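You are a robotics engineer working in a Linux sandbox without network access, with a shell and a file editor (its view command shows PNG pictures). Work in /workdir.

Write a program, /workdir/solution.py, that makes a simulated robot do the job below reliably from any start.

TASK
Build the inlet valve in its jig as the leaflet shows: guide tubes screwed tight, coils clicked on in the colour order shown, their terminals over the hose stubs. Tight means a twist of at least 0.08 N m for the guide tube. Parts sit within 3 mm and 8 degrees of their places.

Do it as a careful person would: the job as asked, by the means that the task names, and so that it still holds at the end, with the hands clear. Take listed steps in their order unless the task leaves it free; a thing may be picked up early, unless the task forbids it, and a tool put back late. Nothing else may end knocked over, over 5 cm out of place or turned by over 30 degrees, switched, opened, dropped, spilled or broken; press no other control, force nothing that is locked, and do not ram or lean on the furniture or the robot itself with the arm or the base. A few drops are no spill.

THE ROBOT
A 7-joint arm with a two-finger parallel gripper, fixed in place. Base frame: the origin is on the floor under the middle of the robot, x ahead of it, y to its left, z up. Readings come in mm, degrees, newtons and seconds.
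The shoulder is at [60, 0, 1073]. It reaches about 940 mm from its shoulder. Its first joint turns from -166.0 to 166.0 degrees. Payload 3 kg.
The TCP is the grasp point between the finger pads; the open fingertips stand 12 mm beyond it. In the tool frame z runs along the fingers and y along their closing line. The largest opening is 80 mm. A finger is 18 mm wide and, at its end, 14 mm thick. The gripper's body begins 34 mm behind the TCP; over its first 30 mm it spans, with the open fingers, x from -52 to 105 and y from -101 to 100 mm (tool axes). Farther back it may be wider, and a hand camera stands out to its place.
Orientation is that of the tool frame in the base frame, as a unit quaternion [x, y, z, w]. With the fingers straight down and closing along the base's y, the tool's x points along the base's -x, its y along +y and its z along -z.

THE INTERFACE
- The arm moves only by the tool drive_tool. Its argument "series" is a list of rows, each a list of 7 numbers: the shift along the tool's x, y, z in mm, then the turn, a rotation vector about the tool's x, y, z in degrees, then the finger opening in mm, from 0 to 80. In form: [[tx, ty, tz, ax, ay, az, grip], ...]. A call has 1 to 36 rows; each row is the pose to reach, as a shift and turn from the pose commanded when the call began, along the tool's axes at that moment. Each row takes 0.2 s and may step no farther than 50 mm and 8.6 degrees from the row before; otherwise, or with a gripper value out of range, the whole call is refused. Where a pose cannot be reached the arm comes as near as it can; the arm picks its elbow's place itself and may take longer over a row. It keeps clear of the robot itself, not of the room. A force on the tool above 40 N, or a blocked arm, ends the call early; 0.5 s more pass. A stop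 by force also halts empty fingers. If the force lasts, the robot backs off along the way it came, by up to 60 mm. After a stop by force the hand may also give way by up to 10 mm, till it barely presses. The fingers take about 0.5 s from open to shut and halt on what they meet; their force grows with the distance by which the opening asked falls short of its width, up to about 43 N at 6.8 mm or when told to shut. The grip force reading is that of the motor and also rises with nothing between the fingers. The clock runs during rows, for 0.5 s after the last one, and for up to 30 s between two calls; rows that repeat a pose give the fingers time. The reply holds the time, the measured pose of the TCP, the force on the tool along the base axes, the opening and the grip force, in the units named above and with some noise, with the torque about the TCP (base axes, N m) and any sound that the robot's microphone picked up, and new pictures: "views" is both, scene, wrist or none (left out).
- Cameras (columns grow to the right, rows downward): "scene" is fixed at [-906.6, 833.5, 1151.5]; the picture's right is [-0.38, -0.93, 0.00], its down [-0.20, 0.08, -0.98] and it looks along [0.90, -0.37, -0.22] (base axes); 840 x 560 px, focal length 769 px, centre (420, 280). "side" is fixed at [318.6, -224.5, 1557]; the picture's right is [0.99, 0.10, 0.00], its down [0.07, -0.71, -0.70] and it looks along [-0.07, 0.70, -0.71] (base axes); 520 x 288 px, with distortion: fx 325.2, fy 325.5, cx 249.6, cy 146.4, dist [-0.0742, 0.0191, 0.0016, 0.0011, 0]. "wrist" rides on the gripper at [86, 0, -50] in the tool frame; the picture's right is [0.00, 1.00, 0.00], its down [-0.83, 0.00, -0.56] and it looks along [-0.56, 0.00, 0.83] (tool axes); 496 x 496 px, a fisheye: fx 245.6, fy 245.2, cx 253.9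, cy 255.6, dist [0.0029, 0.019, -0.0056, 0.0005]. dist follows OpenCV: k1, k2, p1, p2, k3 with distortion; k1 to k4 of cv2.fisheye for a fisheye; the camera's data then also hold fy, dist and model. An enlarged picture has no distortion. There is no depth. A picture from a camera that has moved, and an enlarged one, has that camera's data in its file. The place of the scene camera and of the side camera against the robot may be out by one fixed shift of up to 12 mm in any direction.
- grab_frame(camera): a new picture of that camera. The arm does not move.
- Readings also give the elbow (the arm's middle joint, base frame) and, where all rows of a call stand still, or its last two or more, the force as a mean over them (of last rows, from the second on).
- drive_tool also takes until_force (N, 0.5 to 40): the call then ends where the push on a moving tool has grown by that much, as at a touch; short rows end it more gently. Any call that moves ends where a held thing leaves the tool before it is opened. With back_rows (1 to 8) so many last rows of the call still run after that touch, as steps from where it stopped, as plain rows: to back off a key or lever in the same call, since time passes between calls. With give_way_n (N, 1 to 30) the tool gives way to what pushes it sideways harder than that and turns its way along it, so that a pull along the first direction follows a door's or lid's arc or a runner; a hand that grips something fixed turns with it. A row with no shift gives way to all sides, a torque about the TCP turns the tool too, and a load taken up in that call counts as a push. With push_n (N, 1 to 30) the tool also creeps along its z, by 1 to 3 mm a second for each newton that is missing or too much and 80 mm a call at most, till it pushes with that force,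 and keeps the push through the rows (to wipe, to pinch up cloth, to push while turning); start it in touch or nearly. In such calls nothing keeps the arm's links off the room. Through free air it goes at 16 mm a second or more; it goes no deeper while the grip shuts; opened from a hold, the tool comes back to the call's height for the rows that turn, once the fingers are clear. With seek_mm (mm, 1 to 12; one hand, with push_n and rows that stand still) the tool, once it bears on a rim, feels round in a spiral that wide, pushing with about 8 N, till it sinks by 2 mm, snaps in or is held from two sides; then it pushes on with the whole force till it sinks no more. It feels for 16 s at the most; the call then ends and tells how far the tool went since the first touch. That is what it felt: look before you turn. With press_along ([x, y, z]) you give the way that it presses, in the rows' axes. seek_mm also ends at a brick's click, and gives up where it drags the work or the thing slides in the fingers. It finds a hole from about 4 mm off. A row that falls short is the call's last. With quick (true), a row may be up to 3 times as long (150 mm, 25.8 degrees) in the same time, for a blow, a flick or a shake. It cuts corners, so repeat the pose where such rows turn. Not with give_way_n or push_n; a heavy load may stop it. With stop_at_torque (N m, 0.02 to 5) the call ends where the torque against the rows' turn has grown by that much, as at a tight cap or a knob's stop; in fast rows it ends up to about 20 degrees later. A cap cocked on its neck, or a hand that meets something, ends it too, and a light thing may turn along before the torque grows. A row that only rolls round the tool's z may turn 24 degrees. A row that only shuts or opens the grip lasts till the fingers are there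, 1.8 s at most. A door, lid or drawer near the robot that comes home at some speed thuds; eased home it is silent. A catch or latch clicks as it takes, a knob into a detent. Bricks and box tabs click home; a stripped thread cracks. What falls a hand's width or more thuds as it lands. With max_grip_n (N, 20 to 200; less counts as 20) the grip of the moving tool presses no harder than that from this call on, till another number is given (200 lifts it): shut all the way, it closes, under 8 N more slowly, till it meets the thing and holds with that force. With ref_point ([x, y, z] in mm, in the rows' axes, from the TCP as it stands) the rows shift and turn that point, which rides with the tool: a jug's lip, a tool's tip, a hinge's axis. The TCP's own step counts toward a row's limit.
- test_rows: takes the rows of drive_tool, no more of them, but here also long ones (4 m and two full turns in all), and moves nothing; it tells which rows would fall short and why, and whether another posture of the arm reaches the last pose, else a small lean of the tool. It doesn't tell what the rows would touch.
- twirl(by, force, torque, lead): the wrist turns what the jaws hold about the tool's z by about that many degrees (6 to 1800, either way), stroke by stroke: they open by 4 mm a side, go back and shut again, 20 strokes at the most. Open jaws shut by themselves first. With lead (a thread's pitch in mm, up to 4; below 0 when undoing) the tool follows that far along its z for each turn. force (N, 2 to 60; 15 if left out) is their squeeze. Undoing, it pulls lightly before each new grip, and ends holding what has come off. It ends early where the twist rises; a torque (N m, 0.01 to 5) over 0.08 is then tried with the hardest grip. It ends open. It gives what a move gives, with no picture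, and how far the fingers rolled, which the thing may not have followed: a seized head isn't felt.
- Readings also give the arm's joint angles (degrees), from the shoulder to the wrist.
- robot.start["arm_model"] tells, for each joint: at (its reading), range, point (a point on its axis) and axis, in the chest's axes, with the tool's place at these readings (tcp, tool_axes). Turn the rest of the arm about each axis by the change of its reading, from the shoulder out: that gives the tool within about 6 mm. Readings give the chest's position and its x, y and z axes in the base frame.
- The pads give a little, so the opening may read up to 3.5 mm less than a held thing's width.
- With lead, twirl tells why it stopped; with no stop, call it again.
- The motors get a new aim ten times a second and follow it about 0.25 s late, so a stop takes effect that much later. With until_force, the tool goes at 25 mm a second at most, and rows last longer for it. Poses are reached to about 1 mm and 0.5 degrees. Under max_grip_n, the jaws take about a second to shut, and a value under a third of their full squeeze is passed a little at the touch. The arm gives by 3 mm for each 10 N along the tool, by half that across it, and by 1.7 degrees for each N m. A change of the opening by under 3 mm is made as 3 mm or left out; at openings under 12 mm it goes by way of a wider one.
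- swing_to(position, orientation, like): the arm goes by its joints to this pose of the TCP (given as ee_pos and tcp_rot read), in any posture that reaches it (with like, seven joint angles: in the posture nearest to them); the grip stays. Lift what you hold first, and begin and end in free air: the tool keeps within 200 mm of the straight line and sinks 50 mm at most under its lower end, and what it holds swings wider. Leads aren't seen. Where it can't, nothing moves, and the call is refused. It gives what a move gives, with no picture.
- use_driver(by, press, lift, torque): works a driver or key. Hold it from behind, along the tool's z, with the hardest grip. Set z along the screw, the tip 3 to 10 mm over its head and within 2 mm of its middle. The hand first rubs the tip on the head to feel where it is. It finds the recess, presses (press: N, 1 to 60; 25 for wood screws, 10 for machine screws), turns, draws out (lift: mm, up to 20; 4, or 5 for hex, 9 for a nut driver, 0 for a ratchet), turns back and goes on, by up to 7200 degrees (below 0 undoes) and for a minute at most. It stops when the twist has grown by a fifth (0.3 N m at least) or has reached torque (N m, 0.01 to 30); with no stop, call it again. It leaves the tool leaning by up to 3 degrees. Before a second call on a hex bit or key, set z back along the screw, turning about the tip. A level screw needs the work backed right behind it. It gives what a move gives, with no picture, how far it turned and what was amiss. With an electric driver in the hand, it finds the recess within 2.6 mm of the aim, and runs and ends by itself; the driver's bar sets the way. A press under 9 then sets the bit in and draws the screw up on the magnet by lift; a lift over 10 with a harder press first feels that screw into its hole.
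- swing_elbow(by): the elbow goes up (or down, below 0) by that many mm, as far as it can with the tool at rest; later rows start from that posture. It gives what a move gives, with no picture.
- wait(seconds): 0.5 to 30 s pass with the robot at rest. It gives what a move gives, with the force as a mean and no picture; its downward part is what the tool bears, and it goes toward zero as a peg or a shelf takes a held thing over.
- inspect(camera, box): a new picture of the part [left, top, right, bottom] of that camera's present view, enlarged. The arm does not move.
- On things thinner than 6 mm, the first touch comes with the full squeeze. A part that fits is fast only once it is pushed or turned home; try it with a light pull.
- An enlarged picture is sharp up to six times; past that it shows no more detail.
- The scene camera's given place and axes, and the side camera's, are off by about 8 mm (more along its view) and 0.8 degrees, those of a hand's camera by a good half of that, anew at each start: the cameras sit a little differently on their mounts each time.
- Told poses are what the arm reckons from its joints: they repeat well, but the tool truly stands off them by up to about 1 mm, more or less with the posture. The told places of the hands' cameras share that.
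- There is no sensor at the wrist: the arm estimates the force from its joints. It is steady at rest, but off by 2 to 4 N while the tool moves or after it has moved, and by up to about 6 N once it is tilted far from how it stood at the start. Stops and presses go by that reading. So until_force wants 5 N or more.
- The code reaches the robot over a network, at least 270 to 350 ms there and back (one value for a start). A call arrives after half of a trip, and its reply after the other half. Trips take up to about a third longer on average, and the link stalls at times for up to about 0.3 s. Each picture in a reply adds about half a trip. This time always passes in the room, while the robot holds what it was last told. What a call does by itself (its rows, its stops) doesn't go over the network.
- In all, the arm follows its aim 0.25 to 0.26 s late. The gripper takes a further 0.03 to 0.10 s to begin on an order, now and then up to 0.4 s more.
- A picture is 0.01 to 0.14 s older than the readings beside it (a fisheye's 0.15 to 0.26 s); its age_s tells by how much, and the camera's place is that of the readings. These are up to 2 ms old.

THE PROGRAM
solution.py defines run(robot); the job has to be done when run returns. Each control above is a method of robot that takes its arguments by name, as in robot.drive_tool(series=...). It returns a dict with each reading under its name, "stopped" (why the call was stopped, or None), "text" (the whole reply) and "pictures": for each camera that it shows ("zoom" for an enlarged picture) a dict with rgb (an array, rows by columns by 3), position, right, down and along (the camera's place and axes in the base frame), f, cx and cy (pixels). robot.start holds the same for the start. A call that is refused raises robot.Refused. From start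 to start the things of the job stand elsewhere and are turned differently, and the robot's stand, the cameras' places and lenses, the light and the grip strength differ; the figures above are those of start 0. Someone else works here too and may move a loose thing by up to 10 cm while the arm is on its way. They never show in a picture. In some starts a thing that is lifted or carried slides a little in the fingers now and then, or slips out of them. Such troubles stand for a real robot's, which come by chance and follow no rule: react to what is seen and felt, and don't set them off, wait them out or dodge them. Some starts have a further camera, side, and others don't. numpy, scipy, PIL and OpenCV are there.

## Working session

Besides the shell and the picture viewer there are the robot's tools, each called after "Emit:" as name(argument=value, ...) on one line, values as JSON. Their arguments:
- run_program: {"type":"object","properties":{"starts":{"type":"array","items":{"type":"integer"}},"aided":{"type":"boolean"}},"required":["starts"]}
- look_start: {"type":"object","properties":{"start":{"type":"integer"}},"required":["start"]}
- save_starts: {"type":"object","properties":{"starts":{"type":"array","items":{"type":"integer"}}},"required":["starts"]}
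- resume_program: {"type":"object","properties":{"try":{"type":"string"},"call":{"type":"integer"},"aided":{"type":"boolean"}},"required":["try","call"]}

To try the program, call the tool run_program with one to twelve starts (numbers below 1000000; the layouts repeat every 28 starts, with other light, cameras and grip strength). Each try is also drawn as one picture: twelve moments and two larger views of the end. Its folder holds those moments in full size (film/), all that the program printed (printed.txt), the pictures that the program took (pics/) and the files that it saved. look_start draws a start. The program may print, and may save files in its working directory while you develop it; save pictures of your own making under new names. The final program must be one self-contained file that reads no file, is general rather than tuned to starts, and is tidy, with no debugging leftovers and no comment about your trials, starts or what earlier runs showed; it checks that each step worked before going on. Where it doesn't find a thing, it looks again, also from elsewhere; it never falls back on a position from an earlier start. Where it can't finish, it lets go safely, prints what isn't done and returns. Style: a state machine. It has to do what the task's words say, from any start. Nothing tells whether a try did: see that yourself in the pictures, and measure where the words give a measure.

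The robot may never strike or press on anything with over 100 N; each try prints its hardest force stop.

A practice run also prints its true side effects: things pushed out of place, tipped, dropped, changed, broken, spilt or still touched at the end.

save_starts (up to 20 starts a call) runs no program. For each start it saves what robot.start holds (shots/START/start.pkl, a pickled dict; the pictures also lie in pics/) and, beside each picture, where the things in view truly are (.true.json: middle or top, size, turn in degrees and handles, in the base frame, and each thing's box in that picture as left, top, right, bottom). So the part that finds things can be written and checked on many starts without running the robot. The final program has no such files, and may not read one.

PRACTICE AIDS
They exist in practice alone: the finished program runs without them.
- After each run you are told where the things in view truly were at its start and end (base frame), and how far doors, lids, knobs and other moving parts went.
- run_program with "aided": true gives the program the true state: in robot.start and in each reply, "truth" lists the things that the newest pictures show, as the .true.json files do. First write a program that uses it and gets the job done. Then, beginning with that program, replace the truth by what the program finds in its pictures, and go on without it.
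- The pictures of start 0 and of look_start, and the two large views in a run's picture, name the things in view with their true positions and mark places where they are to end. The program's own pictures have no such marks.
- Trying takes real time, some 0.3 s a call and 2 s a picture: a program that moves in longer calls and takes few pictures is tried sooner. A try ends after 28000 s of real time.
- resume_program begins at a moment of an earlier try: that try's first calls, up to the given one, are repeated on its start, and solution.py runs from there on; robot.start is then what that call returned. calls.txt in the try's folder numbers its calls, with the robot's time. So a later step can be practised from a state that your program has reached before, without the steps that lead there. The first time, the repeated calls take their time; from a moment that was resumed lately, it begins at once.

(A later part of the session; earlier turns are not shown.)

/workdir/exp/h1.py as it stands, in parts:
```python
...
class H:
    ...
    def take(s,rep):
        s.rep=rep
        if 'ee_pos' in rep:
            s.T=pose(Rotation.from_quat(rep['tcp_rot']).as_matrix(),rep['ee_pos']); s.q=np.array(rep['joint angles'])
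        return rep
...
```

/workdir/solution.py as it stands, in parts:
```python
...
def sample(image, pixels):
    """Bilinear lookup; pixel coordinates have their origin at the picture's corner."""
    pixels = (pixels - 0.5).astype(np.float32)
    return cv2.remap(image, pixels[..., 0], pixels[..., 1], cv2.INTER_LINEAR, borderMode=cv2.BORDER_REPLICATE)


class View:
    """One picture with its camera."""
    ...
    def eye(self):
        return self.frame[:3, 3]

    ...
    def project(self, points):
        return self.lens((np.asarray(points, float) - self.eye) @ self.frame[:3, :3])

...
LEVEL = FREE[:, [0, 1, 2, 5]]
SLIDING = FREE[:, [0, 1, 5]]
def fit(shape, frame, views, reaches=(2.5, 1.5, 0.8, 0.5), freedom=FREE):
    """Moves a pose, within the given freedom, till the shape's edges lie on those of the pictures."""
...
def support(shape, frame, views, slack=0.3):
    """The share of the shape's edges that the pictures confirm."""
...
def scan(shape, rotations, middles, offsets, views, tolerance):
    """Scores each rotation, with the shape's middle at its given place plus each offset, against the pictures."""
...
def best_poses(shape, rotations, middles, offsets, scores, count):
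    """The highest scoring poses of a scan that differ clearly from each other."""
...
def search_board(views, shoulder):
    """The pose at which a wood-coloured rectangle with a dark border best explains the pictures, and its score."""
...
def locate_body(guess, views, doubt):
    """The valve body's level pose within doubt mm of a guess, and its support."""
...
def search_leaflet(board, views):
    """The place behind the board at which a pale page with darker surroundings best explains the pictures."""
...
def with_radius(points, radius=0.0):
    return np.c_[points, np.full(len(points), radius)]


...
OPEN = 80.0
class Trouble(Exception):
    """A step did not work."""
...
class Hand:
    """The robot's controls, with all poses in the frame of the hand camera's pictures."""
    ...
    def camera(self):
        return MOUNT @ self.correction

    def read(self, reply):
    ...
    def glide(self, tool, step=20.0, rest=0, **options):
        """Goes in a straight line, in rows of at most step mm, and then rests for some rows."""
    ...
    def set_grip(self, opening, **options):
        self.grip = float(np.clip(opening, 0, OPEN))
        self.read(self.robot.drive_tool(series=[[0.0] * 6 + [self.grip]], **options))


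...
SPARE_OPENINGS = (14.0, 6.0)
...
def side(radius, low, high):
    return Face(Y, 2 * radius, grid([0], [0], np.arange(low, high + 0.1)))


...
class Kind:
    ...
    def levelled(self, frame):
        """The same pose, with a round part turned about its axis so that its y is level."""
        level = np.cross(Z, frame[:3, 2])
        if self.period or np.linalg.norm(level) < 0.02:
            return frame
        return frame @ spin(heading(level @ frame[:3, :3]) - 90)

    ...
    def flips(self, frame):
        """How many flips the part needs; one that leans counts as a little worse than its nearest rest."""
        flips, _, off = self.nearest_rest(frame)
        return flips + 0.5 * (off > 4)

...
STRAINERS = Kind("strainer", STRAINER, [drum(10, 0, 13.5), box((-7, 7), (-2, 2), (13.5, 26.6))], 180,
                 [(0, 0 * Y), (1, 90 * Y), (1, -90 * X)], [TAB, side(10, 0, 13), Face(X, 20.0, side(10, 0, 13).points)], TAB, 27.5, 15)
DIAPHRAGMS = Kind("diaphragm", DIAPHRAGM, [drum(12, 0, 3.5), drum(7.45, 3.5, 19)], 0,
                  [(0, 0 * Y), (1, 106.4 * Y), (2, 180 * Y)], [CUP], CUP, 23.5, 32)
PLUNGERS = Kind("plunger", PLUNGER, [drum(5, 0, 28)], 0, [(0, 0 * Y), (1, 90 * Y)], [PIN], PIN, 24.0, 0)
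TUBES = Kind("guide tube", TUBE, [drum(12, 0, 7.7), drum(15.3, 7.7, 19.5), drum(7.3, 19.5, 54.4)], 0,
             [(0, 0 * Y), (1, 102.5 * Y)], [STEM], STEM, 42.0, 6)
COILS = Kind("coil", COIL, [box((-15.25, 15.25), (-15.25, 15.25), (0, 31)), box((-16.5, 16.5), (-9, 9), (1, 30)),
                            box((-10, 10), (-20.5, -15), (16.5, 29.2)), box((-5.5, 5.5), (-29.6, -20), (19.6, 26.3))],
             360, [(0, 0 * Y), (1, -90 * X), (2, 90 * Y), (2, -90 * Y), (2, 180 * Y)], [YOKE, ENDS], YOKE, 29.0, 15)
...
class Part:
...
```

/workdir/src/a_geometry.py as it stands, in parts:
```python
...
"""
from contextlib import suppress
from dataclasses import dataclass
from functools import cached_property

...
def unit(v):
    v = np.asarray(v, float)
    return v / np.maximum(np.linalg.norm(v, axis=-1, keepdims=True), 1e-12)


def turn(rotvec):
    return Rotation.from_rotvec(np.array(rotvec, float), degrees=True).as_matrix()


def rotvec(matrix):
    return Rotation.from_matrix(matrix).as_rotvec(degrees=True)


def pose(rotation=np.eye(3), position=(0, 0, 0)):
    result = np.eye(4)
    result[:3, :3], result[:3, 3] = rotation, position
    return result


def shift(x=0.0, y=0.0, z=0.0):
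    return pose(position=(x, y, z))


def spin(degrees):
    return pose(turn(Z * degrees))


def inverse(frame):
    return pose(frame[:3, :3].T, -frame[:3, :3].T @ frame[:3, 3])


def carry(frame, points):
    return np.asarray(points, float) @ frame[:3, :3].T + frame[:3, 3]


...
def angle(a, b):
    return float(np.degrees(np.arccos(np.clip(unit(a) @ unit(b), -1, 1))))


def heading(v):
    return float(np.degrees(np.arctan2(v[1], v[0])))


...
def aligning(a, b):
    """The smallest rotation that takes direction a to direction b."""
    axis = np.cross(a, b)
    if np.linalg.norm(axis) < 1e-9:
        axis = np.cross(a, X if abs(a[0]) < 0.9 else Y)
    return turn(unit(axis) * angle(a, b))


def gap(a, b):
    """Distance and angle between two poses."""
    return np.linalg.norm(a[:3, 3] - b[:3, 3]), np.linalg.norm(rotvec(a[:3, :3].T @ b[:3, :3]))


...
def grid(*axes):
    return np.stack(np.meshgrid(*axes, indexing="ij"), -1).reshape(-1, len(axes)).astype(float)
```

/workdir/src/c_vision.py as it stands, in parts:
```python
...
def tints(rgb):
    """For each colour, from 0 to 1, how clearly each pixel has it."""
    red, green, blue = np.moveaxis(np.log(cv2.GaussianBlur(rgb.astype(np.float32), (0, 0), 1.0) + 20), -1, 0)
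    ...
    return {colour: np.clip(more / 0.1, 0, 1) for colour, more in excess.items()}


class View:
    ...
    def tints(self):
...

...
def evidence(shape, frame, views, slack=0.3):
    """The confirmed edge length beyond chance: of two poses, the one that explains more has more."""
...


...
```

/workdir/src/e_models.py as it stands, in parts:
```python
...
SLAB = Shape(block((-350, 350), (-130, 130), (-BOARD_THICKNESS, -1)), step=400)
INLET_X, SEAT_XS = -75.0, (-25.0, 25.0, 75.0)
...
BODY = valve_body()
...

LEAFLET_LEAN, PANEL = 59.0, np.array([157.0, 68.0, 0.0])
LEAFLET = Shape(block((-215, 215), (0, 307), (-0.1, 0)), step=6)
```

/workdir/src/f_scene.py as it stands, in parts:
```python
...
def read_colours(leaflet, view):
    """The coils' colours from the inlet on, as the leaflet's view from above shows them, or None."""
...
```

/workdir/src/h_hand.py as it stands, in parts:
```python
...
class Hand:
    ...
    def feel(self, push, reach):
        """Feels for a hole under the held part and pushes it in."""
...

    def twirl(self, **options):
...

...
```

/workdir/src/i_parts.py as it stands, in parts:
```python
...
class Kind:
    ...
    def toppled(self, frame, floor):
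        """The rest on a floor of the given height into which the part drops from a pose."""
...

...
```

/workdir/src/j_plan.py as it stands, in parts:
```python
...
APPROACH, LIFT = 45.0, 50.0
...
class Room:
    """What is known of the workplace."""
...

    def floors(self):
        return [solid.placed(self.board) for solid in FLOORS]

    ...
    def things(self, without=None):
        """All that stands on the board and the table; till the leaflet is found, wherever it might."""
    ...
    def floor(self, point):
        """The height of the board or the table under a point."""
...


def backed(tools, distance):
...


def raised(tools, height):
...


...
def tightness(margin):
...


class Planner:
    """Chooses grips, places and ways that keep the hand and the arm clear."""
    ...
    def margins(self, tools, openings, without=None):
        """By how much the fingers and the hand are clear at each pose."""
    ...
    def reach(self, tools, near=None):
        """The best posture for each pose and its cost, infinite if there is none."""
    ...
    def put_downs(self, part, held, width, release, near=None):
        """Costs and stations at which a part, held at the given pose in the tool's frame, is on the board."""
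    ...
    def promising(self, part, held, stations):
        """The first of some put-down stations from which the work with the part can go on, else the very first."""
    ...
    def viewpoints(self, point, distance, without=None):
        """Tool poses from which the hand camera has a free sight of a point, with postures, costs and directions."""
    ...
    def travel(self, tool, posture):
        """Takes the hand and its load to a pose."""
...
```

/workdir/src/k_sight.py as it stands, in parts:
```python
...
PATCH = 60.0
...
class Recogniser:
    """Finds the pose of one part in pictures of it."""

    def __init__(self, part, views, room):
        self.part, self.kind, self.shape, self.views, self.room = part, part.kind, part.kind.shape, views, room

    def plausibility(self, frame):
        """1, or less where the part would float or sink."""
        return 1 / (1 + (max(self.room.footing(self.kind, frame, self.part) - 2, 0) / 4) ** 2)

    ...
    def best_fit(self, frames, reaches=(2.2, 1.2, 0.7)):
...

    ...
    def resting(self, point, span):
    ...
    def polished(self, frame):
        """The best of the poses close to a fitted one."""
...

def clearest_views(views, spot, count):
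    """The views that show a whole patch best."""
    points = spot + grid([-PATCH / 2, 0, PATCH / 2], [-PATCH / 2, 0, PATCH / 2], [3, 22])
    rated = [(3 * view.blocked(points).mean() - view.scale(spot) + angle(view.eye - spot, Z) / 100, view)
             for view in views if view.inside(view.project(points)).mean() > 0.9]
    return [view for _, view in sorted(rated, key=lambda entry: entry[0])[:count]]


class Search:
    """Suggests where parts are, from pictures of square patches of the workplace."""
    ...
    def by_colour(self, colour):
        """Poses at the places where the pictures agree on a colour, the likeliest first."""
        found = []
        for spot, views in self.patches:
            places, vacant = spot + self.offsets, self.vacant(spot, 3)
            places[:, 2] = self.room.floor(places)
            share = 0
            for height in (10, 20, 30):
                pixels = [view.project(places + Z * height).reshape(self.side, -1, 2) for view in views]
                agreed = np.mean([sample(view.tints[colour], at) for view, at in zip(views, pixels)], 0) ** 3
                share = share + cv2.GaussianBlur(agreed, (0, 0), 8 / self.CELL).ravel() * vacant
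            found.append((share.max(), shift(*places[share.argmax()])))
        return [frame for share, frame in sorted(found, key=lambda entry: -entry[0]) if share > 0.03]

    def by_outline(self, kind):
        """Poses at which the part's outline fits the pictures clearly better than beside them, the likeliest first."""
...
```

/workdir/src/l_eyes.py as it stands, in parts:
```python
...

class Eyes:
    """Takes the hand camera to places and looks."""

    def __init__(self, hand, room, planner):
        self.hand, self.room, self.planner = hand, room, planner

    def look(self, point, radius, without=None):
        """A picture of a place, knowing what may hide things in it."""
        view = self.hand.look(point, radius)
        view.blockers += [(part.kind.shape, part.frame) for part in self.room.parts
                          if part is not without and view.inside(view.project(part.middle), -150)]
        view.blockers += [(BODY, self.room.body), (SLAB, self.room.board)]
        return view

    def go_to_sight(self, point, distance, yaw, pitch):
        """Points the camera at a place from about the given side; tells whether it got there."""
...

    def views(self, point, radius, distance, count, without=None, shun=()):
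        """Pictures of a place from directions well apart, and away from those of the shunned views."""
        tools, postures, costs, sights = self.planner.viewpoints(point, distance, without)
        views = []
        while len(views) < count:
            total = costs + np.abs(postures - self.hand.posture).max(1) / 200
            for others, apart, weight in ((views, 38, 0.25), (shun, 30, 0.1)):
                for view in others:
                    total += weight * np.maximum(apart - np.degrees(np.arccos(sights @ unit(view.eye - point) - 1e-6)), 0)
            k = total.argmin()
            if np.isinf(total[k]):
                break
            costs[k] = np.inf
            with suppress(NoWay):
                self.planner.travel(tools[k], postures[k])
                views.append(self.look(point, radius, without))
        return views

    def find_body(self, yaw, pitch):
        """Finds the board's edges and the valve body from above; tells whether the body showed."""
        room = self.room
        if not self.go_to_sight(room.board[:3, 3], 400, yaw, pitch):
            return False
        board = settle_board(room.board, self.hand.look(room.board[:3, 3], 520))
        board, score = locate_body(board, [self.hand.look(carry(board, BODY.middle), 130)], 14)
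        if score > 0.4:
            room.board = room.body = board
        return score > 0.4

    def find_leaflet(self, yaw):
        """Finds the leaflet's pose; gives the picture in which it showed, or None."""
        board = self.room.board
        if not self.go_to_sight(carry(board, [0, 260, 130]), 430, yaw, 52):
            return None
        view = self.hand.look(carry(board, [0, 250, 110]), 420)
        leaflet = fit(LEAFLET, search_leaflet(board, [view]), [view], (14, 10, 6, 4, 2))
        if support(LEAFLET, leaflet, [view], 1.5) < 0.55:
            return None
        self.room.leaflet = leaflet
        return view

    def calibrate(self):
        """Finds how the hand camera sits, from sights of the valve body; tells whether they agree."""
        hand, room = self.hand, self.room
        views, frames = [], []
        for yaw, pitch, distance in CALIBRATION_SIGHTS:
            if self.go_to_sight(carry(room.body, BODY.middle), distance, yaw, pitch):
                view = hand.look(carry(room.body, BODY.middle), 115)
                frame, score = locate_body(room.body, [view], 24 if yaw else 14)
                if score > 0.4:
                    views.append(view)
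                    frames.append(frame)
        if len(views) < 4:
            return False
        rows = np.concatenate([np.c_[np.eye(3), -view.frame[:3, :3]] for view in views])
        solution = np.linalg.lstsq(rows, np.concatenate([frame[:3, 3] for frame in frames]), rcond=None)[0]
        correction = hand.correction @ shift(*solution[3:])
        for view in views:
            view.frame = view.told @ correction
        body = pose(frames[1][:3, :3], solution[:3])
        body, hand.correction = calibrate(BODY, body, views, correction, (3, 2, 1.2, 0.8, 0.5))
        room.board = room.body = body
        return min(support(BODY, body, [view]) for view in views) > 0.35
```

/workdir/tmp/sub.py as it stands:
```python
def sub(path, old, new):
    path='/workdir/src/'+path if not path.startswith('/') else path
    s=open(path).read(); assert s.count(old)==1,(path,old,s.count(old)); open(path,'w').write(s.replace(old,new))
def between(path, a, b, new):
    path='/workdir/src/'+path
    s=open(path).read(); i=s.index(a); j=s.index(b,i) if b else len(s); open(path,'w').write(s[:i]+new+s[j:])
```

View /workdir/tmp/a.png

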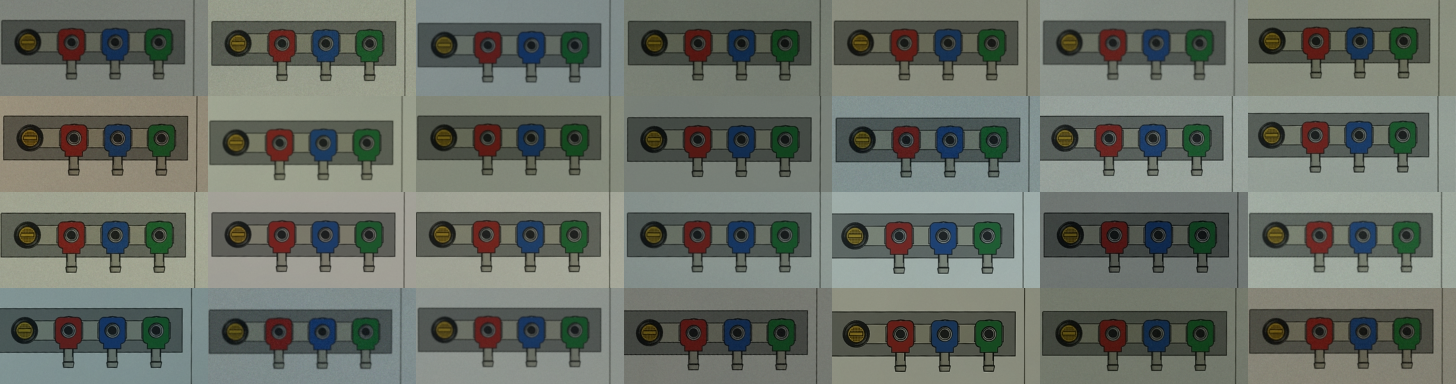

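```bash
cd /workdir && python3 - <<'EOF'
import sys; sys.path.insert(0,'/workdir/tmp')
from sub import *
sub('e_models.py','np.array([157.0, 68.0, 0.0])','np.array([152.0, 68.0, 0.0])')
sub('l_eyes.py','''        view.blockers += [(BODY, self.room.body), (SLAB, self.room.board)]
        return view
''','''        view.blockers += [(BODY, self.room.body), (SLAB, self.room.board), (LEAFLET, self.room.leaflet)]
        return view

    def look_twice(self, point, radius, without=None):
        """Pictures of a place with the hand rolled about its axis, if there is room for that, and as it stands."""
        hand, start, views = self.hand, self.hand.aim, []
        low, high, now = hand.kinematics.low[6], hand.kinematics.high[6], hand.posture[6]
        for roll in sorted(ROLLS, key=lambda roll: abs(now + roll - (low + high) / 2) - 3 * abs(roll)):
            way = np.array([start @ spin(roll * share) for share in np.linspace(0.1, 1, 10)])
            if low + 15 < now + roll < high - 15 and self.planner.margins(way, hand.grip).min() > 2:
                hand.glide(way[-1])
                views.append(self.look(point, radius, without))
                hand.glide(start)
                break
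        return views + [self.look(point, radius, without)]
''')
sub('l_eyes.py','''

class Eyes:''','''ROLLS = (70, -70, 40, -40)


class Eyes:''')
between('l_eyes.py','    def views(self','    def find_body','''    def views(self, point, radius, distance, count, without=None, shun=(), side=np.zeros(3)):
        """Pictures of a place from directions well apart, away from those of the shunned views and toward a side."""
        tools, postures, costs, sights = self.planner.viewpoints(point, distance, without)
        views = []
        while len(views) < count:
            total = costs + np.abs(postures - self.hand.posture).max(1) / 200 - 5 * sights @ side
            for others, apart, weight in ((views, 38, 0.25), (shun, 30, 0.1)):
                for view in others:
                    between = np.degrees(np.arccos(np.clip(sights @ unit(view.eye - point), -1, 1)))
                    total += weight * np.maximum(apart - between, 0)
            k = total.argmin()
            if np.isinf(total[k]):
                break
            costs[k] = np.inf
            with suppress(NoWay):
                self.planner.travel(tools[k], postures[k])
                views.append(self.look(point, radius, without))
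        return views

''')
sub('l_eyes.py','''        if score > 0.4:
            room.board = room.body = board
''','''        if score > 0.4:
            room.board = board
            room.move_body(board)
''')
sub('l_eyes.py','''        """Finds the leaflet's pose; gives the picture in which it showed, or None."""''','''        """Finds the leaflet's pose; tells whether it showed."""''')
between('l_eyes.py','''        if not self.go_to_sight(carry(board, [0, 260, 130])''','    def calibrate','''        if not self.go_to_sight(carry(board, [0, 260, 130]), 430, yaw, 52):
            return False
        view = self.hand.look(carry(board, [0, 250, 110]), 420)
        leaflet = fit(LEAFLET, search_leaflet(board, [view]), [view], (14, 10, 6, 4, 2))
        seen = support(LEAFLET, leaflet, [view], 1.5) > 0.55
        if seen:
            self.room.leaflet = leaflet
        return seen

    def read_leaflet(self, yaw):
        """The coils' colours in the leaflet's order, or None."""
        panel = carry(self.room.leaflet, PANEL)
        return read_colours(self.room.leaflet, self.hand.look(panel, 70)) if self.go_to_sight(panel, 330, yaw, 50) else None

''')
sub('l_eyes.py','''        return read_colours(self.room.leaflet, self.hand.look(panel, 70)) if self.go_to_sight(panel, 330, yaw, 50) else None
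''','''        if not self.go_to_sight(panel, 330, yaw, 50):
            return None
        return read_colours(self.room.leaflet, self.hand.look(panel, 70))
''')
sub('j_plan.py','''    def floors(self):''','''    def move_body(self, body):
        """Takes a new measurement of the valve body, which its parts follow, and the board too if it is far off."""
        for part in self.parts:
            if part.fitted:
                part.frame = body @ inverse(self.body) @ part.frame
        self.body = body
        if gap(body, self.board)[0] > 4:
            self.board = body

    def loose(self, kind, colour):
        return [part for part in self.parts if part.kind is kind and part.colour == colour and not part.fitted]

    def floors(self):''')
sub('k_sight.py','''def clearest_views''','''def refit(kind, frame, views, freedom):
    """A part's pose fitted anew from close by; a round part keeps its turn about its axis."""
    fitted = fit(kind.shape, frame, views, (2, 1.2, 0.7, 0.5), freedom)
    return fitted if kind.period else pose(aligning(frame[:3, 2], fitted[:3, 2]) @ frame[:3, :3], fitted[:3, 3])


def colour_of(part, views):
    """The colour that shows most on a part."""
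    shape = part.kind.shape
    points = carry(part.frame, shape.middle + 0.8 * (shape.points[::5] - shape.middle))[None]
    return max(views[0].tints, key=lambda colour: sum(sample(view.tints[colour], view.project(points)).mean()
                                                      for view in views))


def clearest_views''')
sub('k_sight.py','''        """Poses at the places where the pictures agree on a colour, the likeliest first."""''','''        """The places at which the pictures agree on a colour, each with its pictures, the likeliest first."""''')
sub('k_sight.py','''            found.append((share.max(), shift(*places[share.argmax()])))
        return [frame for share, frame in sorted(found, key=lambda entry: -entry[0]) if share > 0.03]
''','''            found.append((share.max(), places[share.argmax()], views))
        return [entry[1:] for entry in sorted(found, key=lambda entry: -entry[0]) if entry[0] > 0.03]
''')
s=open('src/k_sight.py').read().rstrip('\n')+'''

    def suggestions(self, kind, colour):
        """Poses that a part may have, the likeliest first."""
        if not colour:
            yield from self.by_outline(kind)
            return
        for place, views in self.by_colour(colour):
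            recogniser = Recogniser(Part(kind, shift(*place)), views, self.room)
            yield recogniser.best_fit(recogniser.resting(place, 24))


'''
open('src/k_sight.py','w').write(s)
EOF
cat > src/m_finder.py <<'EOF'
SPOTS = grid(np.arange(-540, 541, PATCH), np.arange(-160, 321, PATCH), [0])
WIDE_TILES = grid(np.arange(-344, 345, 172), [-92, 102], [0])
CLOSE_TILES = grid(np.arange(-480, 481, 120), [-130, -10, 110, 230], [0])


class Finder:
    """Finds parts on the board and the table."""

    def __init__(self, eyes, room):
        self.eyes, self.room = eyes, room
        self.hint = None

    def locate(self, part, span):
        """Looks at a part from close by and takes its pose; tells whether it is there."""
        kind, radius = part.kind, part.kind.shape.radius + 25
        views = self.eyes.views(part.middle, radius, 190, 2, part)
        if not views:
            return False
        frame, score = Recogniser(part, views, self.room).locate(span)
        if score < 0.6 * kind.least_support:
            return False
        front = -frame[:3, 1] * (kind is COILS)
        unseen_front = kind is COILS and max(front @ unit(view.eye - part.middle) for view in views) < 0.1
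        if unseen_front or score < kind.least_support + 0.1 or kind.flips(frame) % 1 or len(views) < 2:
            views += self.eyes.views(part.middle, radius, 190, 1, part, views, front)
            frame, score = Recogniser(Part(kind, frame), views, self.room.without(part)).locate(span)
        if score < kind.least_support or part.colour and colour_of(Part(kind, frame), views) != part.colour:
            return False
        part.frame = frame
        return True

    def sweep(self, tiles, radius, distance, wanted, spare):
        """Looks over some tiles for the wanted parts, following up a few false suggestions for each kind."""
        room, views = self.room, []
        for tile in tiles:
            views += self.eyes.views(carry(room.board, tile), radius, distance, 2 + (len(tiles) == 1))
        covered = np.linalg.norm(SPOTS[:, None] - tiles, axis=2).min(1) < radius
        search = Search(views, room, carry(room.board, SPOTS[covered]))
        for (kind, colour), count in wanted.items():
            rejected = []
            for frame in search.suggestions(kind, colour) if search.patches else ():
                part = Part(kind, frame, colour)
                if room.occupied(part.middle) or any(np.linalg.norm(part.middle - spot) < 8 for spot in rejected):
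                    continue
                if self.locate(part, 12 if colour else 8) and not room.occupied(part.middle):
                    room.parts.append(part)
                    count -= 1
                else:
                    rejected.append(part.middle)
                if not count or len(rejected) > spare:
                    break
            if count and rejected and self.hint is None:
                self.hint = rejected[0]

    def sweeps(self):
        """Sweeps of rising thoroughness, beginning where a missing part was last thought to be."""
        def hinted():
            return carry(inverse(self.room.board), self.hint) * [1, 1, 0]

        if self.hint is not None:
            yield hinted()[None], 150, 340, 2
        self.hint, hint = None, self.hint
        yield WIDE_TILES, 150, 340, 7
        if hint is None and self.hint is not None:
            yield hinted()[None], 150, 340, 2
        self.hint = next(point for point in (hint, self.hint, self.room.board[:3, 3]) if point is not None)
        tiles = CLOSE_TILES[[not self.room.occupied(point + 80 * Z) for point in carry(self.room.board, CLOSE_TILES)]]
        for group in np.array_split(tiles[np.argsort(np.linalg.norm(tiles - hinted(), axis=1))], 5):
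            yield group, 105, 250, 3

    def find(self, needed):
        """Searches till the room knows as many loose parts as needed of each kind and colour; tells whether it does."""
        def missing():
            return +Counter({sort: count - len(self.room.loose(*sort)) for sort, count in needed.items()})

        for tiles, radius, distance, spare in self.sweeps():
            if not missing():
                break
            self.sweep(tiles, radius, distance, missing(), spare)
        self.hint = None
        return not missing()


EOF
cat > src/n_skills.py <<'EOF'
# ---------------------------------------------------------------------------------------------------------------------
# Handling parts
# ---------------------------------------------------------------------------------------------------------------------

TOUCH, HOVER = 6.0, 18.0
TIGHT_TORQUE, THREAD_PITCH, THREAD_RUN = 0.13, 1.5, 4.7
PLACE_TOLERANCE, TURN_TOLERANCE = 2.0, 5.0


class Lost(Trouble):
    """A part is not where it was thought to be."""


@dataclass(eq=False)
class Place:
    """Where a part belongs: its pose on the body, the rise from which it goes in and that at which it first bears."""
    kind: Kind
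    colour: str
    frame: np.ndarray
    entry: float
    bearing: float = 0.0
    part: Part = None

    def __str__(self):
        where = "in the inlet" if self.frame[0, 3] == INLET_X else f"on seat {SEAT_XS.index(self.frame[0, 3]) + 1}"
        return " ".join(filter(None, (self.colour, self.kind.name, where)))


def leaflet_steps(colours):
    return [Place(STRAINERS, "yellow", shift(INLET_X, 0, 33.8), 14),
            *(Place(DIAPHRAGMS, None, shift(x, 0, 23.0), 12) for x in SEAT_XS),
            *(Place(PLUNGERS, None, shift(x, 0, 34.0), 10) for x in SEAT_XS),
            *(Place(TUBES, None, shift(x, 0, 26.8), 38, THREAD_RUN) for x in SEAT_XS),
            *(Place(COILS, colour, shift(x, 0, 46.0), 36, 1.0) for x, colour in zip(SEAT_XS, colours))]


class Handler:
    """Takes, carries, sets down and fits parts. While a part is held, the room doesn't list it."""

    def __init__(self, hand, room, planner, eyes):
        self.hand, self.room, self.planner, self.eyes = hand, room, planner, eyes
        self.part = self.held = self.seen = None
        self.width = 0.0

    def hold(self, held):
        self.held = held
        self.planner.load = with_radius(carry(held, self.part.kind.shape.corners[::4]))

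    def forget(self):
        """Gives the held part back to the room, where the hand now has it."""
        self.part.frame = self.hand.tool @ self.held
        self.room.parts.append(self.part)
        self.part, self.planner.load, self.hand.least_opening = None, np.zeros((0, 4)), -np.inf

    def approach(self, part, station):
        """Goes to just before a grasp and measures the part again from there."""
        hand, kind = self.hand, part.kind
        hand.set_grip(station.opening)
        self.planner.travel(backed(station.tool, APPROACH), station.posture)
        views = self.eyes.look_twice(part.middle, kind.shape.radius + 12, part)
        frame = refit(kind, part.frame, views, LEVEL if len(views) > 1 else SLIDING)
        if support(kind.shape, frame, views[-1:]) < 0.85 * kind.least_support or gap(frame, part.frame)[0] > 5:
            raise Lost(f"the {kind.name} isn't where it was")
        part.frame = frame

    def grasp(self, part, move):
        """Closes the fingers on a part."""
        hand, kind = self.hand, part.kind
        part.frame, grip = move.frame, inverse(move.frame) @ move.station.tool
        self.approach(part, move.station)
        tool = part.frame @ grip
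        hand.glide(backed(tool, APPROACH - 10))
        hand.glide(backed(tool, 5), 5, until_force=10)
        if not hand.stopped:
            hand.glide(tool, 1.5, until_force=TOUCH)
        if gap(hand.tool, tool)[0] > 3:
            raise Trouble(f"the fingers met something on the way to the {kind.name}")
        if hand.stopped:
            hand.glide(backed(hand.tool, 0.6))
        hand.set_grip(0, max_grip_n=60 if kind in (COILS, STRAINERS) else 28)
        if not 0.45 * move.width < hand.opening < move.width + 2:
            hand.set_grip(move.station.opening)
            raise Trouble(f"the fingers didn't close on the {kind.name} as they should")
        self.room.parts.remove(part)
        self.part, self.width, part.fitted = part, hand.opening + 0.6, False
        self.hold(shift(*(inverse(hand.tool) @ tool)[:3, 3] * [1, 0, 1]) @ inverse(grip))
        hand.least_opening = 0.4 * hand.opening
        self.seen = self.seen_in_hand(self.held, False)[0]

    def lift(self):
        self.hand.glide(raised(self.hand.aim, LIFT), 12)

    def seen_in_hand(self, guess, widely):
        """The pose in the tool's frame at which the hand camera sees the held part, and its support."""
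        kind = self.part.kind
        views = [self.eyes.look(carry(self.hand.tool @ guess, kind.shape.middle), kind.shape.radius + 14)]
        tool = self.hand.tool
        starts = [tool @ guess]
        if widely:
            steps = np.arange(-10, 10.1)
            rotations = turn(np.arange(-30, 31, 3)[:, None] * tool[:3, 1]) @ starts[0][:3, :3]
            middles = np.tile(carry(starts[0], kind.shape.middle), (len(rotations), 1))
            offsets = grid(steps, [0], steps) @ tool[:3, :3].T
            scores = scan(kind.shape, rotations, middles, offsets, views, 0.6)
            starts += best_poses(kind.shape, rotations, middles, offsets, scores, 3)
        between_pads = np.kron(np.eye(2), tool[:3, :3])[:, [0, 2, 4]]
        fits = [fit(kind.shape, start, views, (1.2, 0.7, 0.5), between_pads) for start in starts]
        merits = np.array([evidence(kind.shape, frame, views) for frame in fits])
        merits[0] *= 1.15
        frame = fits[merits.argmax()]
        return inverse(tool) @ frame, support(kind.shape, frame, views)

    def check_hold(self):
        """Follows a slide of the part in the fingers; tells whether there was one."""
        shape = self.part.kind.shape
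        seen, score = self.seen_in_hand(self.seen, True)
        if score < 0.6 * self.part.kind.least_support:
            self.hand.glide(self.hand.aim)
            raise Trouble("the part doesn't show in the fingers as it should")
        slide = carry(seen, shape.middle) - carry(self.seen, shape.middle)
        sight = unit(carry(seen, shape.middle) - self.hand.camera[:3, 3])
        slid = np.linalg.norm(np.cross(slide, sight)) > 0.6 or abs(slide @ sight) > 3 or gap(seen, self.seen)[1] > 3
        if slid:
            self.hold(seen @ inverse(self.seen) @ self.held)
            self.seen = seen
        return slid

    def let_go(self, opening):
        self.forget()
        self.hand.set_grip(opening)
        self.back_off()

    def back_off(self):
        self.hand.glide(backed(self.hand.aim, APPROACH), 10, until_force=15)

    def set_down(self, release):
        """Lets the held part go at a free place on the board, at the given tilt."""
        hand, planner, part = self.hand, self.planner, self.part
        for _ in range(5):
            stations = [station for _, station in planner.put_downs(part, self.held, self.width, release)]
            if not stations:
                break
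            station = planner.promising(part, self.held, stations)
            try:
                planner.travel(raised(station.tool, LIFT), station.posture)
            except NoWay:
                continue
            target = station.tool @ self.held
            slid = self.check_hold()
            tool = target @ inverse(self.held)
            if slid and (gap(tool, station.tool)[1] > 10 or planner.margins(tool[None], station.opening)[0] < -0.8):
                continue
            hand.glide(raised(tool, LIFT - 10))
            hand.glide(raised(tool, 4), 5, until_force=10)
            if not hand.stopped:
                hand.glide(raised(tool, -1.5), 1, until_force=5)
            if hand.tool[2, 3] < tool[2, 3] + 4:
                self.let_go(station.opening)
                part.frame = part.kind.toppled(part.frame, self.room.board[2, 3])
                return
            planner.taken_spots.append(target[:3, 3])
            self.lift()
        raise Trouble(f"there is no place to set the {part.kind.name} down")

    def put_away(self):
        """Sets the held part down in any way."""
        kind = self.part.kind
        frame = kind.levelled(self.hand.tool @ self.held)
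        try:
            self.set_down(kind.resting(frame[:3, :3]))
        except Trouble:
            if self.part:
                self.hand.least_opening = -np.inf
                drop = self.hand.tool[2, 3] - self.room.floor(self.hand.tool[:3, 3])
                self.hand.glide(raised(self.hand.aim, -drop), 5, until_force=TOUCH)
                self.let_go(self.width + SPARE_OPENINGS[-1])

    def measure_body(self, views):
        body = fit(BODY, self.room.body, views, (2, 1.2, 0.7, 0.5), LEVEL)
        if support(BODY, body, views) < 0.4:
            body, score = locate_body(self.room.body, views, 12)
            if score < 0.4:
                raise Trouble("the valve body isn't where it was")
        self.room.move_body(body)

    def hover(self, place):
        """Brings the held part over its place; gives the pose on the body that the part is to take."""
        frames = np.array([place.frame @ spin(yaw) for yaw in range(0, 360, place.kind.period or 15)])
        for _ in range(4):
            tools = self.room.body @ frames @ inverse(self.held)
            postures, costs = self.planner.reach(tools)
            costs += tightness(self.planner.margins(tools, self.width + 3) + 2)
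            k = costs.argmin()
            if np.isinf(costs[k]):
                break
            with suppress(NoWay):
                self.planner.travel(raised(tools[k], place.entry + HOVER), postures[k])
                return frames[k]
        raise Trouble(f"the arm can't bring the {place}")

    def insert(self, place):
        """Puts the held part into its place till it bears there."""
        hand, frame = self.hand, self.hover(place)
        for _ in range(3):
            self.check_hold()
            if angle(self.held[:3, 2], -Z) > 12 or abs(carry(inverse(self.held), [0, 0, 0])[2] - place.kind.top_height) > 7:
                raise Trouble(f"the {place.kind.name} has slid too far in the fingers")
            view = self.eyes.look(carry(self.room.body @ frame, [0, 0, -10]), 70)
            view.blockers.append((place.kind.shape, hand.tool @ self.held))
            self.measure_body([view])
            tool = self.room.body @ frame @ inverse(self.held)
            hand.glide(raised(tool, place.entry + 4), 5)
            hand.glide(raised(tool, place.bearing - 1.5), 2, until_force=TOUCH + 1)
            if hand.tool[2, 3] - tool[2, 3] > place.bearing + 1.8:
                hand.feel(10, 3)
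            if hand.tool[2, 3] - tool[2, 3] < place.bearing + 1.8:
                return
            hand.glide(raised(hand.aim, tool[2, 3] + place.entry + HOVER - hand.tool[2, 3]), 5)
        raise Trouble(f"the {place} doesn't go in")

    def press(self, force):
        """Pushes the held part home; tells whether it was heard to click."""
        self.hand.glide(raised(self.hand.aim, -0.6 * force), 1.0, until_force=force)
        return bool(self.hand.reply.get("heard"))

    def tighten(self):
        """Screws the held tube in till the twist reaches the torque; gives how far it was turned."""
        hand, turned = self.hand, 0.0
        hand.glide(raised(hand.tool, -1.5), 1.0, until_force=TOUCH)
        self.forget()
        for _ in range(4):
            hand.twirl(by=720, force=15, torque=TIGHT_TORQUE, lead=THREAD_PITCH)
            turned += abs(hand.reply["fingers rolled"])
            if "torque asked for" in (hand.stopped or ""):
                return turned
        raise Trouble("the guide tube doesn't come tight")

    def misfit(self, place, views):
        """Takes the pose of a place's part from pictures; gives its distance and angle from where it belongs."""
        part, target = place.part, self.room.body @ place.frame
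        self.measure_body(views)
        target = self.room.body @ place.frame
        frame = Recogniser(part, views, self.room).polished(target)
        if support(part.kind.shape, frame, views) < 0.85 * part.kind.least_support:
            return np.inf, np.inf
        part.frame = frame
        distance, turned = gap(frame, target)
        return distance, turned if part.kind.period else angle(frame[:3, 2], Z)


EOF
cat > src/o_machine.py <<'EOF'
# ---------------------------------------------------------------------------------------------------------------------
# The state machine
# ---------------------------------------------------------------------------------------------------------------------

State = Enum("State", "FIND_BOARD CALIBRATE READ_LEAFLET SURVEY CHOOSE LOCATE RESTAGE GRASP INSERT CLICK TIGHTEN "
                      "RELEASE VERIFY RECOVER FINISH DONE")
MOST_SETBACKS, MOST_RESTAGINGS = 10, 14
OTHER_SIDES = (0, 25, -25)


class Builder:
    """Each state is a method that does one step and returns the next state; a Trouble leads to RECOVER."""

    def __init__(self, robot):
        self.hand = Hand(robot)
        views = [View(picture) for picture in robot.start["pictures"].values()]
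        self.room = Room(search_board(views, self.hand.kinematics.shoulder)[0])
        self.planner = Planner(self.hand, self.room)
        self.eyes = Eyes(self.hand, self.room, self.planner)
        self.finder = Finder(self.eyes, self.room)
        self.handler = Handler(self.hand, self.room, self.planner, self.eyes)
        self.places = []
        self.part = self.move = self.trouble = None
        self.setbacks = self.restagings = 0

    @property
    def open_places(self):
        return [place for place in self.places if not (place.part and place.part.fitted)]

    @property
    def place(self):
        return self.open_places[0]

    def run(self):
        state = State.FIND_BOARD
        while state is not State.DONE:
            try:
                state = getattr(self, state.name.lower())()
            except (Trouble, self.hand.robot.Refused) as trouble:
                print(f"{state.name}: {trouble}")
                self.trouble, self.setbacks = trouble, self.setbacks + 1
                state = State.RECOVER if self.setbacks < MOST_SETBACKS + 3 else State.DONE

    def find_board(self):
        if not any(self.eyes.find_body(yaw, 12 + abs(yaw) / 2) for yaw in OTHER_SIDES):
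            raise Trouble("the valve body isn't in sight")
        if not any(self.eyes.find_leaflet(yaw) for yaw in OTHER_SIDES):
            raise Trouble("the leaflet isn't in sight")
        return State.SURVEY if self.places else State.CALIBRATE

    def calibrate(self):
        if not self.eyes.calibrate():
            raise Trouble("the sights of the valve body don't agree")
        return State.READ_LEAFLET

    def read_leaflet(self):
        for yaw in OTHER_SIDES:
            colours = self.eyes.find_leaflet(yaw) and self.eyes.read_leaflet(yaw)
            if colours:
                self.places = leaflet_steps(colours)
                return State.SURVEY
        raise Trouble("the leaflet can't be read")

    def survey(self):
        """Finds every loose part, those that are easiest to tell first."""
        order = (COILS, STRAINERS, TUBES, DIAPHRAGMS, PLUNGERS)
        self.hand.set_grip(OPEN)
        self.finder.find(Counter((place.kind, place.colour) for kind in order for place in self.open_places
                                 if place.kind is kind))
        if not self.room.loose(self.place.kind, self.place.colour):
            raise Trouble(f"no {self.place.kind.name} is in sight")
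        return State.CHOOSE

    def choose(self):
        """Picks the next move: with a part for the next place if it can be, else with one that is in its way."""
        if not self.open_places:
            return State.FINISH
        parts = sorted(self.room.loose(self.place.kind, self.place.colour), key=lambda part: (
            part.kind.flips(part.frame), np.linalg.norm(part.middle - self.room.body[:3, 3])))
        if not parts:
            return State.SURVEY
        neighbours = [other for other in self.room.parts if not other.fitted and other not in parts
                      and np.linalg.norm(other.middle - parts[0].middle) < 130]
        neighbours.sort(key=lambda other: np.linalg.norm(other.middle - parts[0].middle))
        for plan, candidates in ((self.planner.progress, parts), (self.planner.clearing, parts + neighbours)):
            for self.part in candidates:
                self.move = plan(self.part)
                if self.move:
                    return State.GRASP if self.move.release is None else State.RESTAGE
        self.part = parts[0]
        raise Trouble(f"the fingers can't get at a {self.place.kind.name}")

    def locate(self):
        if self.finder.locate(self.part, 10):
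            return State.CHOOSE
        self.room.parts.remove(self.part)
        self.finder.hint, self.part = self.part.middle, None
        return State.SURVEY

    def restage(self):
        self.restagings += 1
        if self.restagings > MOST_RESTAGINGS:
            raise Trouble(f"no {self.place.kind.name} gets to stand")
        self.handler.grasp(self.part, self.move)
        self.handler.lift()
        self.handler.set_down(self.move.release)
        return State.LOCATE

    def grasp(self):
        self.handler.grasp(self.part, self.move)
        self.handler.lift()
        return State.INSERT

    def insert(self):
        self.handler.insert(self.place)
        return {TUBES: State.TIGHTEN, COILS: State.CLICK, STRAINERS: State.CLICK}.get(self.part.kind, State.RELEASE)

    def click(self):
        if not any(self.handler.press(force) for force in (26, 33)) and self.part.kind is COILS:
            print("no click")
        return State.RELEASE

    def tighten(self):
        self.handler.tighten()
        self.handler.back_off()
        return State.VERIFY

    def release(self):
        self.handler.let_go(self.handler.width + (3.5 if self.part.kind is COILS else 8))
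        return State.VERIFY

    def verify(self):
        place = self.place
        place.part = self.part
        distance, turned = self.handler.misfit(place, self.eyes.look_twice(self.part.middle, 55, self.part))
        if distance > PLACE_TOLERANCE or turned > TURN_TOLERANCE:
            raise Trouble(f"the {place} doesn't sit right")
        print(f"Done: {place}")
        self.part.fitted, self.part, self.setbacks, self.restagings = True, None, 0, 0
        return State.CHOOSE

    def recover(self):
        """Frees the hand, then looks again: at the part in question or, after several setbacks, at everything."""
        handler = self.handler
        if handler.part and isinstance(self.trouble, Dropped):
            handler.forget()
            self.hand.set_grip(handler.width + 3.5)
        if handler.part:
            handler.lift()
            handler.put_away()
        else:
            handler.back_off()
        if self.setbacks >= MOST_SETBACKS:
            return State.FINISH
        if self.part and self.setbacks % 4:
            return State.LOCATE
        self.room.parts = [part for part in self.room.parts if part.fitted]
        self.planner.shunned, self.part = [], None
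        return State.FIND_BOARD

    def finish(self):
        self.eyes.go_to_sight(self.room.board[:3, 3], 400, 0, 12)
        self.hand.set_grip(OPEN)
        return State.DONE


def run(robot):
    builder = Builder(robot)
    builder.run()
    for place in builder.open_places:
        print(f"Not done: {place}")
    if not builder.places:
        print("Not done: the valve isn't built, as the workplace couldn't be made out")
EOF
python3 - <<'EOF'
import sys; sys.path.insert(0,'/workdir/tmp')
from sub import *
sub('a_geometry.py','from contextlib import suppress\nfrom dataclasses import dataclass\n','from collections import Counter\nfrom contextlib import suppress\nfrom dataclasses import dataclass\nfrom enum import Enum\n')
sub('j_plan.py','''    def floors(self):''','''    def occupied(self, point):
        return min(thing.distance(point) for thing in self.things()) < 2

    def floors(self):''')
sub('m_finder.py','''            frame, score = Recogniser(Part(kind, frame), views, self.room.without(part)).locate(span)
''','''            part.frame = frame if score > kind.least_support else part.frame
            frame, score = Recogniser(part, views, self.room).locate(span)
''')
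EOF
cat > exp/dbg.py <<'EOF'


# ------------------------------------------------------------------ development logging
import pickle,time,traceback,sys
np.set_printoptions(precision=2,suppress=True,linewidth=170)
LOG=[]; CTX={'state':'','b':None}
def _t():
    b=CTX['b']; return f"[{b.hand.reply['t']:.0f}]" if b else ''
def _b(p): return carry(inverse(CTX['b'].room.board),p).round(1)
_look=Hand.look
def look(self,point,radius):
    v=_look(self,point,radius); b=CTX['b']
    names=[f.name for f in traceback.extract_stack()[:-1]]
    LOG.append(dict(tag=CTX['state']+':'+'/'.join(n for n in names[-5:] if n not in ('look','w','views','<genexpr>','run','state')),T=self.tool,rgb=cv2.imencode('.jpg',v.rgb,[1,97])[1],told=v.told,f=v.focal[0],c=v.centre,opening=self.opening,point=np.array(point),t=self.reply['t'],
        corr=self.correction,body=b.room.body,board=b.room.board,leaflet=b.room.leaflet,parts=[(p.kind.name,p.frame,p.fitted,p is b.part) for p in b.room.parts],held=(b.handler.part.kind.name,b.handler.held,b.handler.seen) if b.handler.part else None))
    return v
Hand.look=look
def wrap_(cls,name,after):
    f=getattr(cls,name)
    def w(self,*a,**k):
        pre=after(self,None,a,k,True); r=f(self,*a,**k); after(self,(r,pre),a,k,False); return r
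    setattr(cls,name,w)
def _read(self,reply,_f=Hand.read):
    r=_f(self,reply)
    if CTX['b'] and (reply['stopped'] or reply.get('heard')): print('     ',_t(),'stop:',reply['stopped'],'| heard',reply.get('heard'),'F',self.force,'at',_b(self.tool[:3,3]),'open',self.opening,{k:v for k,v in reply.items() if k in('fingers rolled','strokes')})
    return r
Hand.read=_read
def a_loc(s,r,a,k,pre):
    p=a[0]
    if pre: return p.middle
    print('   locate',p.colour or '',p.kind.name,_b(r[1]),'->',r[0],_b(p.middle) if r[0] else '','tilt',round(angle(p.frame[:3,2],Z)),'sup',CTX.pop('sups',None),f'#{len(LOG)}')
wrap_(Finder,'locate',a_loc)
wrap_(Recogniser,'locate',lambda s,r,a,k,pre: None if pre else CTX.setdefault('sups',[]).append(round(float(r[0][1]),2)))
wrap_(Finder,'sweep',lambda s,r,a,k,pre: print('  sweep',len(a[0]),a[0][0],[(kd.name,c,n) for (kd,c),n in a[3].items()]) if pre else None)
_refit=refit
def refit(kind,frame,views,freedom):
    F=_refit(kind,frame,views,freedom); print('   refit',len(views),F[:3,3]-frame[:3,3],round(gap(F,frame)[1],1),np.array([support(kind.shape,F,[v]) for v in views]),f'#{len(LOG)}'); return F
def a_seen(s,r,a,k,pre):
    if pre: return
    G,sc=r[0]; m=s.part.kind.shape.middle; print('   in hand',carry(G,m)-carry(a[0],m),round(rotvec(G[:3,:3]@a[0][:3,:3].T)[1],1),'sup',round(sc,2),'open',s.hand.opening,f'#{len(LOG)}')
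wrap_(Handler,'seen_in_hand',a_seen)
wrap_(Handler,'check_hold',lambda s,r,a,k,pre: None if pre or not r[0] else print('   SLID'))
def a_body(s,r,a,k,pre):
    if pre: return s.room.body
    d=inverse(r[1])@s.room.body; print('   body',d[:3,3],round(heading(d[:3,0]),2),round(support(BODY,s.room.body,a[0]),2),f'#{len(LOG)}')
wrap_(Handler,'measure_body',a_body)
def a_ins(s,r,a,k,pre):
    if pre: return
    d=inverse(s.room.body@a[0].frame)@s.hand.tool@s.held; print('   inserted',d[:3,3],'F',s.hand.force)
wrap_(Handler,'insert',a_ins)
def a_press(s,r,a,k,pre):
    if not pre: print('   pressed',a[0],(inverse(s.room.body)@s.hand.tool@s.held)[:3,3],r[0],s.hand.force)
wrap_(Handler,'press',a_press)
wrap_(Hand,'feel',lambda s,r,a,k,pre: print('   FEEL from',_b(s.tool[:3,3])) if pre else print('   FEEL to',_b(s.tool[:3,3]),s.reply['text'][-260:].replace('\n',' ')))
def a_mis(s,r,a,k,pre):
    if pre: return
    p=a[0].part; d=inverse(s.room.body@a[0].frame)@p.frame; print('   misfit',np.round(r[0],1),d[:3,3],rotvec(d[:3,:3]).round(1),len(a[1]),'sup',round(support(p.kind.shape,p.frame,a[1]),2))
wrap_(Handler,'misfit',a_mis)
def a_tr(s,r,a,k,pre):
    if pre: return len(s.shunned)
wrap_(Hand,'swing',lambda s,r,a,k,pre: None if pre or r[0] else print('   swing refused'))
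for _s in State:
    if _s is not State.DONE:
        def _mk(n):
            f=getattr(Builder,n.lower())
            def state(self):
                CTX['b']=self; CTX['state']=n; x=''
                if n in('RESTAGE','GRASP'):
                    mv=self.move; x=f"{self.part.kind.name} {_b(self.part.middle)} tilt {angle(mv.frame[:3,2],Z):.0f} lean {angle(mv.station.tool[:3,2],-Z):.0f} w {mv.width:.0f}"+(f" to tilt {angle(mv.release[:3,2],Z):.0f}" if mv.release is not None else '')
                if n not in('CHOOSE','RELEASE','VERIFY','INSERT','LOCATE'): print(_t(),n,x,f'(real {time.time()-T0:.0f})')
                return f(self)
            setattr(Builder,n.lower(),state)
        _mk(_s.name)
T0=time.time(); _run=run
def run(robot):
    try: _run(robot)
    finally:
        pickle.dump(LOG,open('log.pkl','wb'))
        print('END',_t(),'real',round(time.time()-T0),'cpu',round(time.process_time()),'pics',len(LOG))
EOF
tools/mk.sh z exp/dbg.py && python3 -m pyflakes solution.py 2>&1 | head
```

```text
2345 solution.py
python3.13: No module named pyflakes
```

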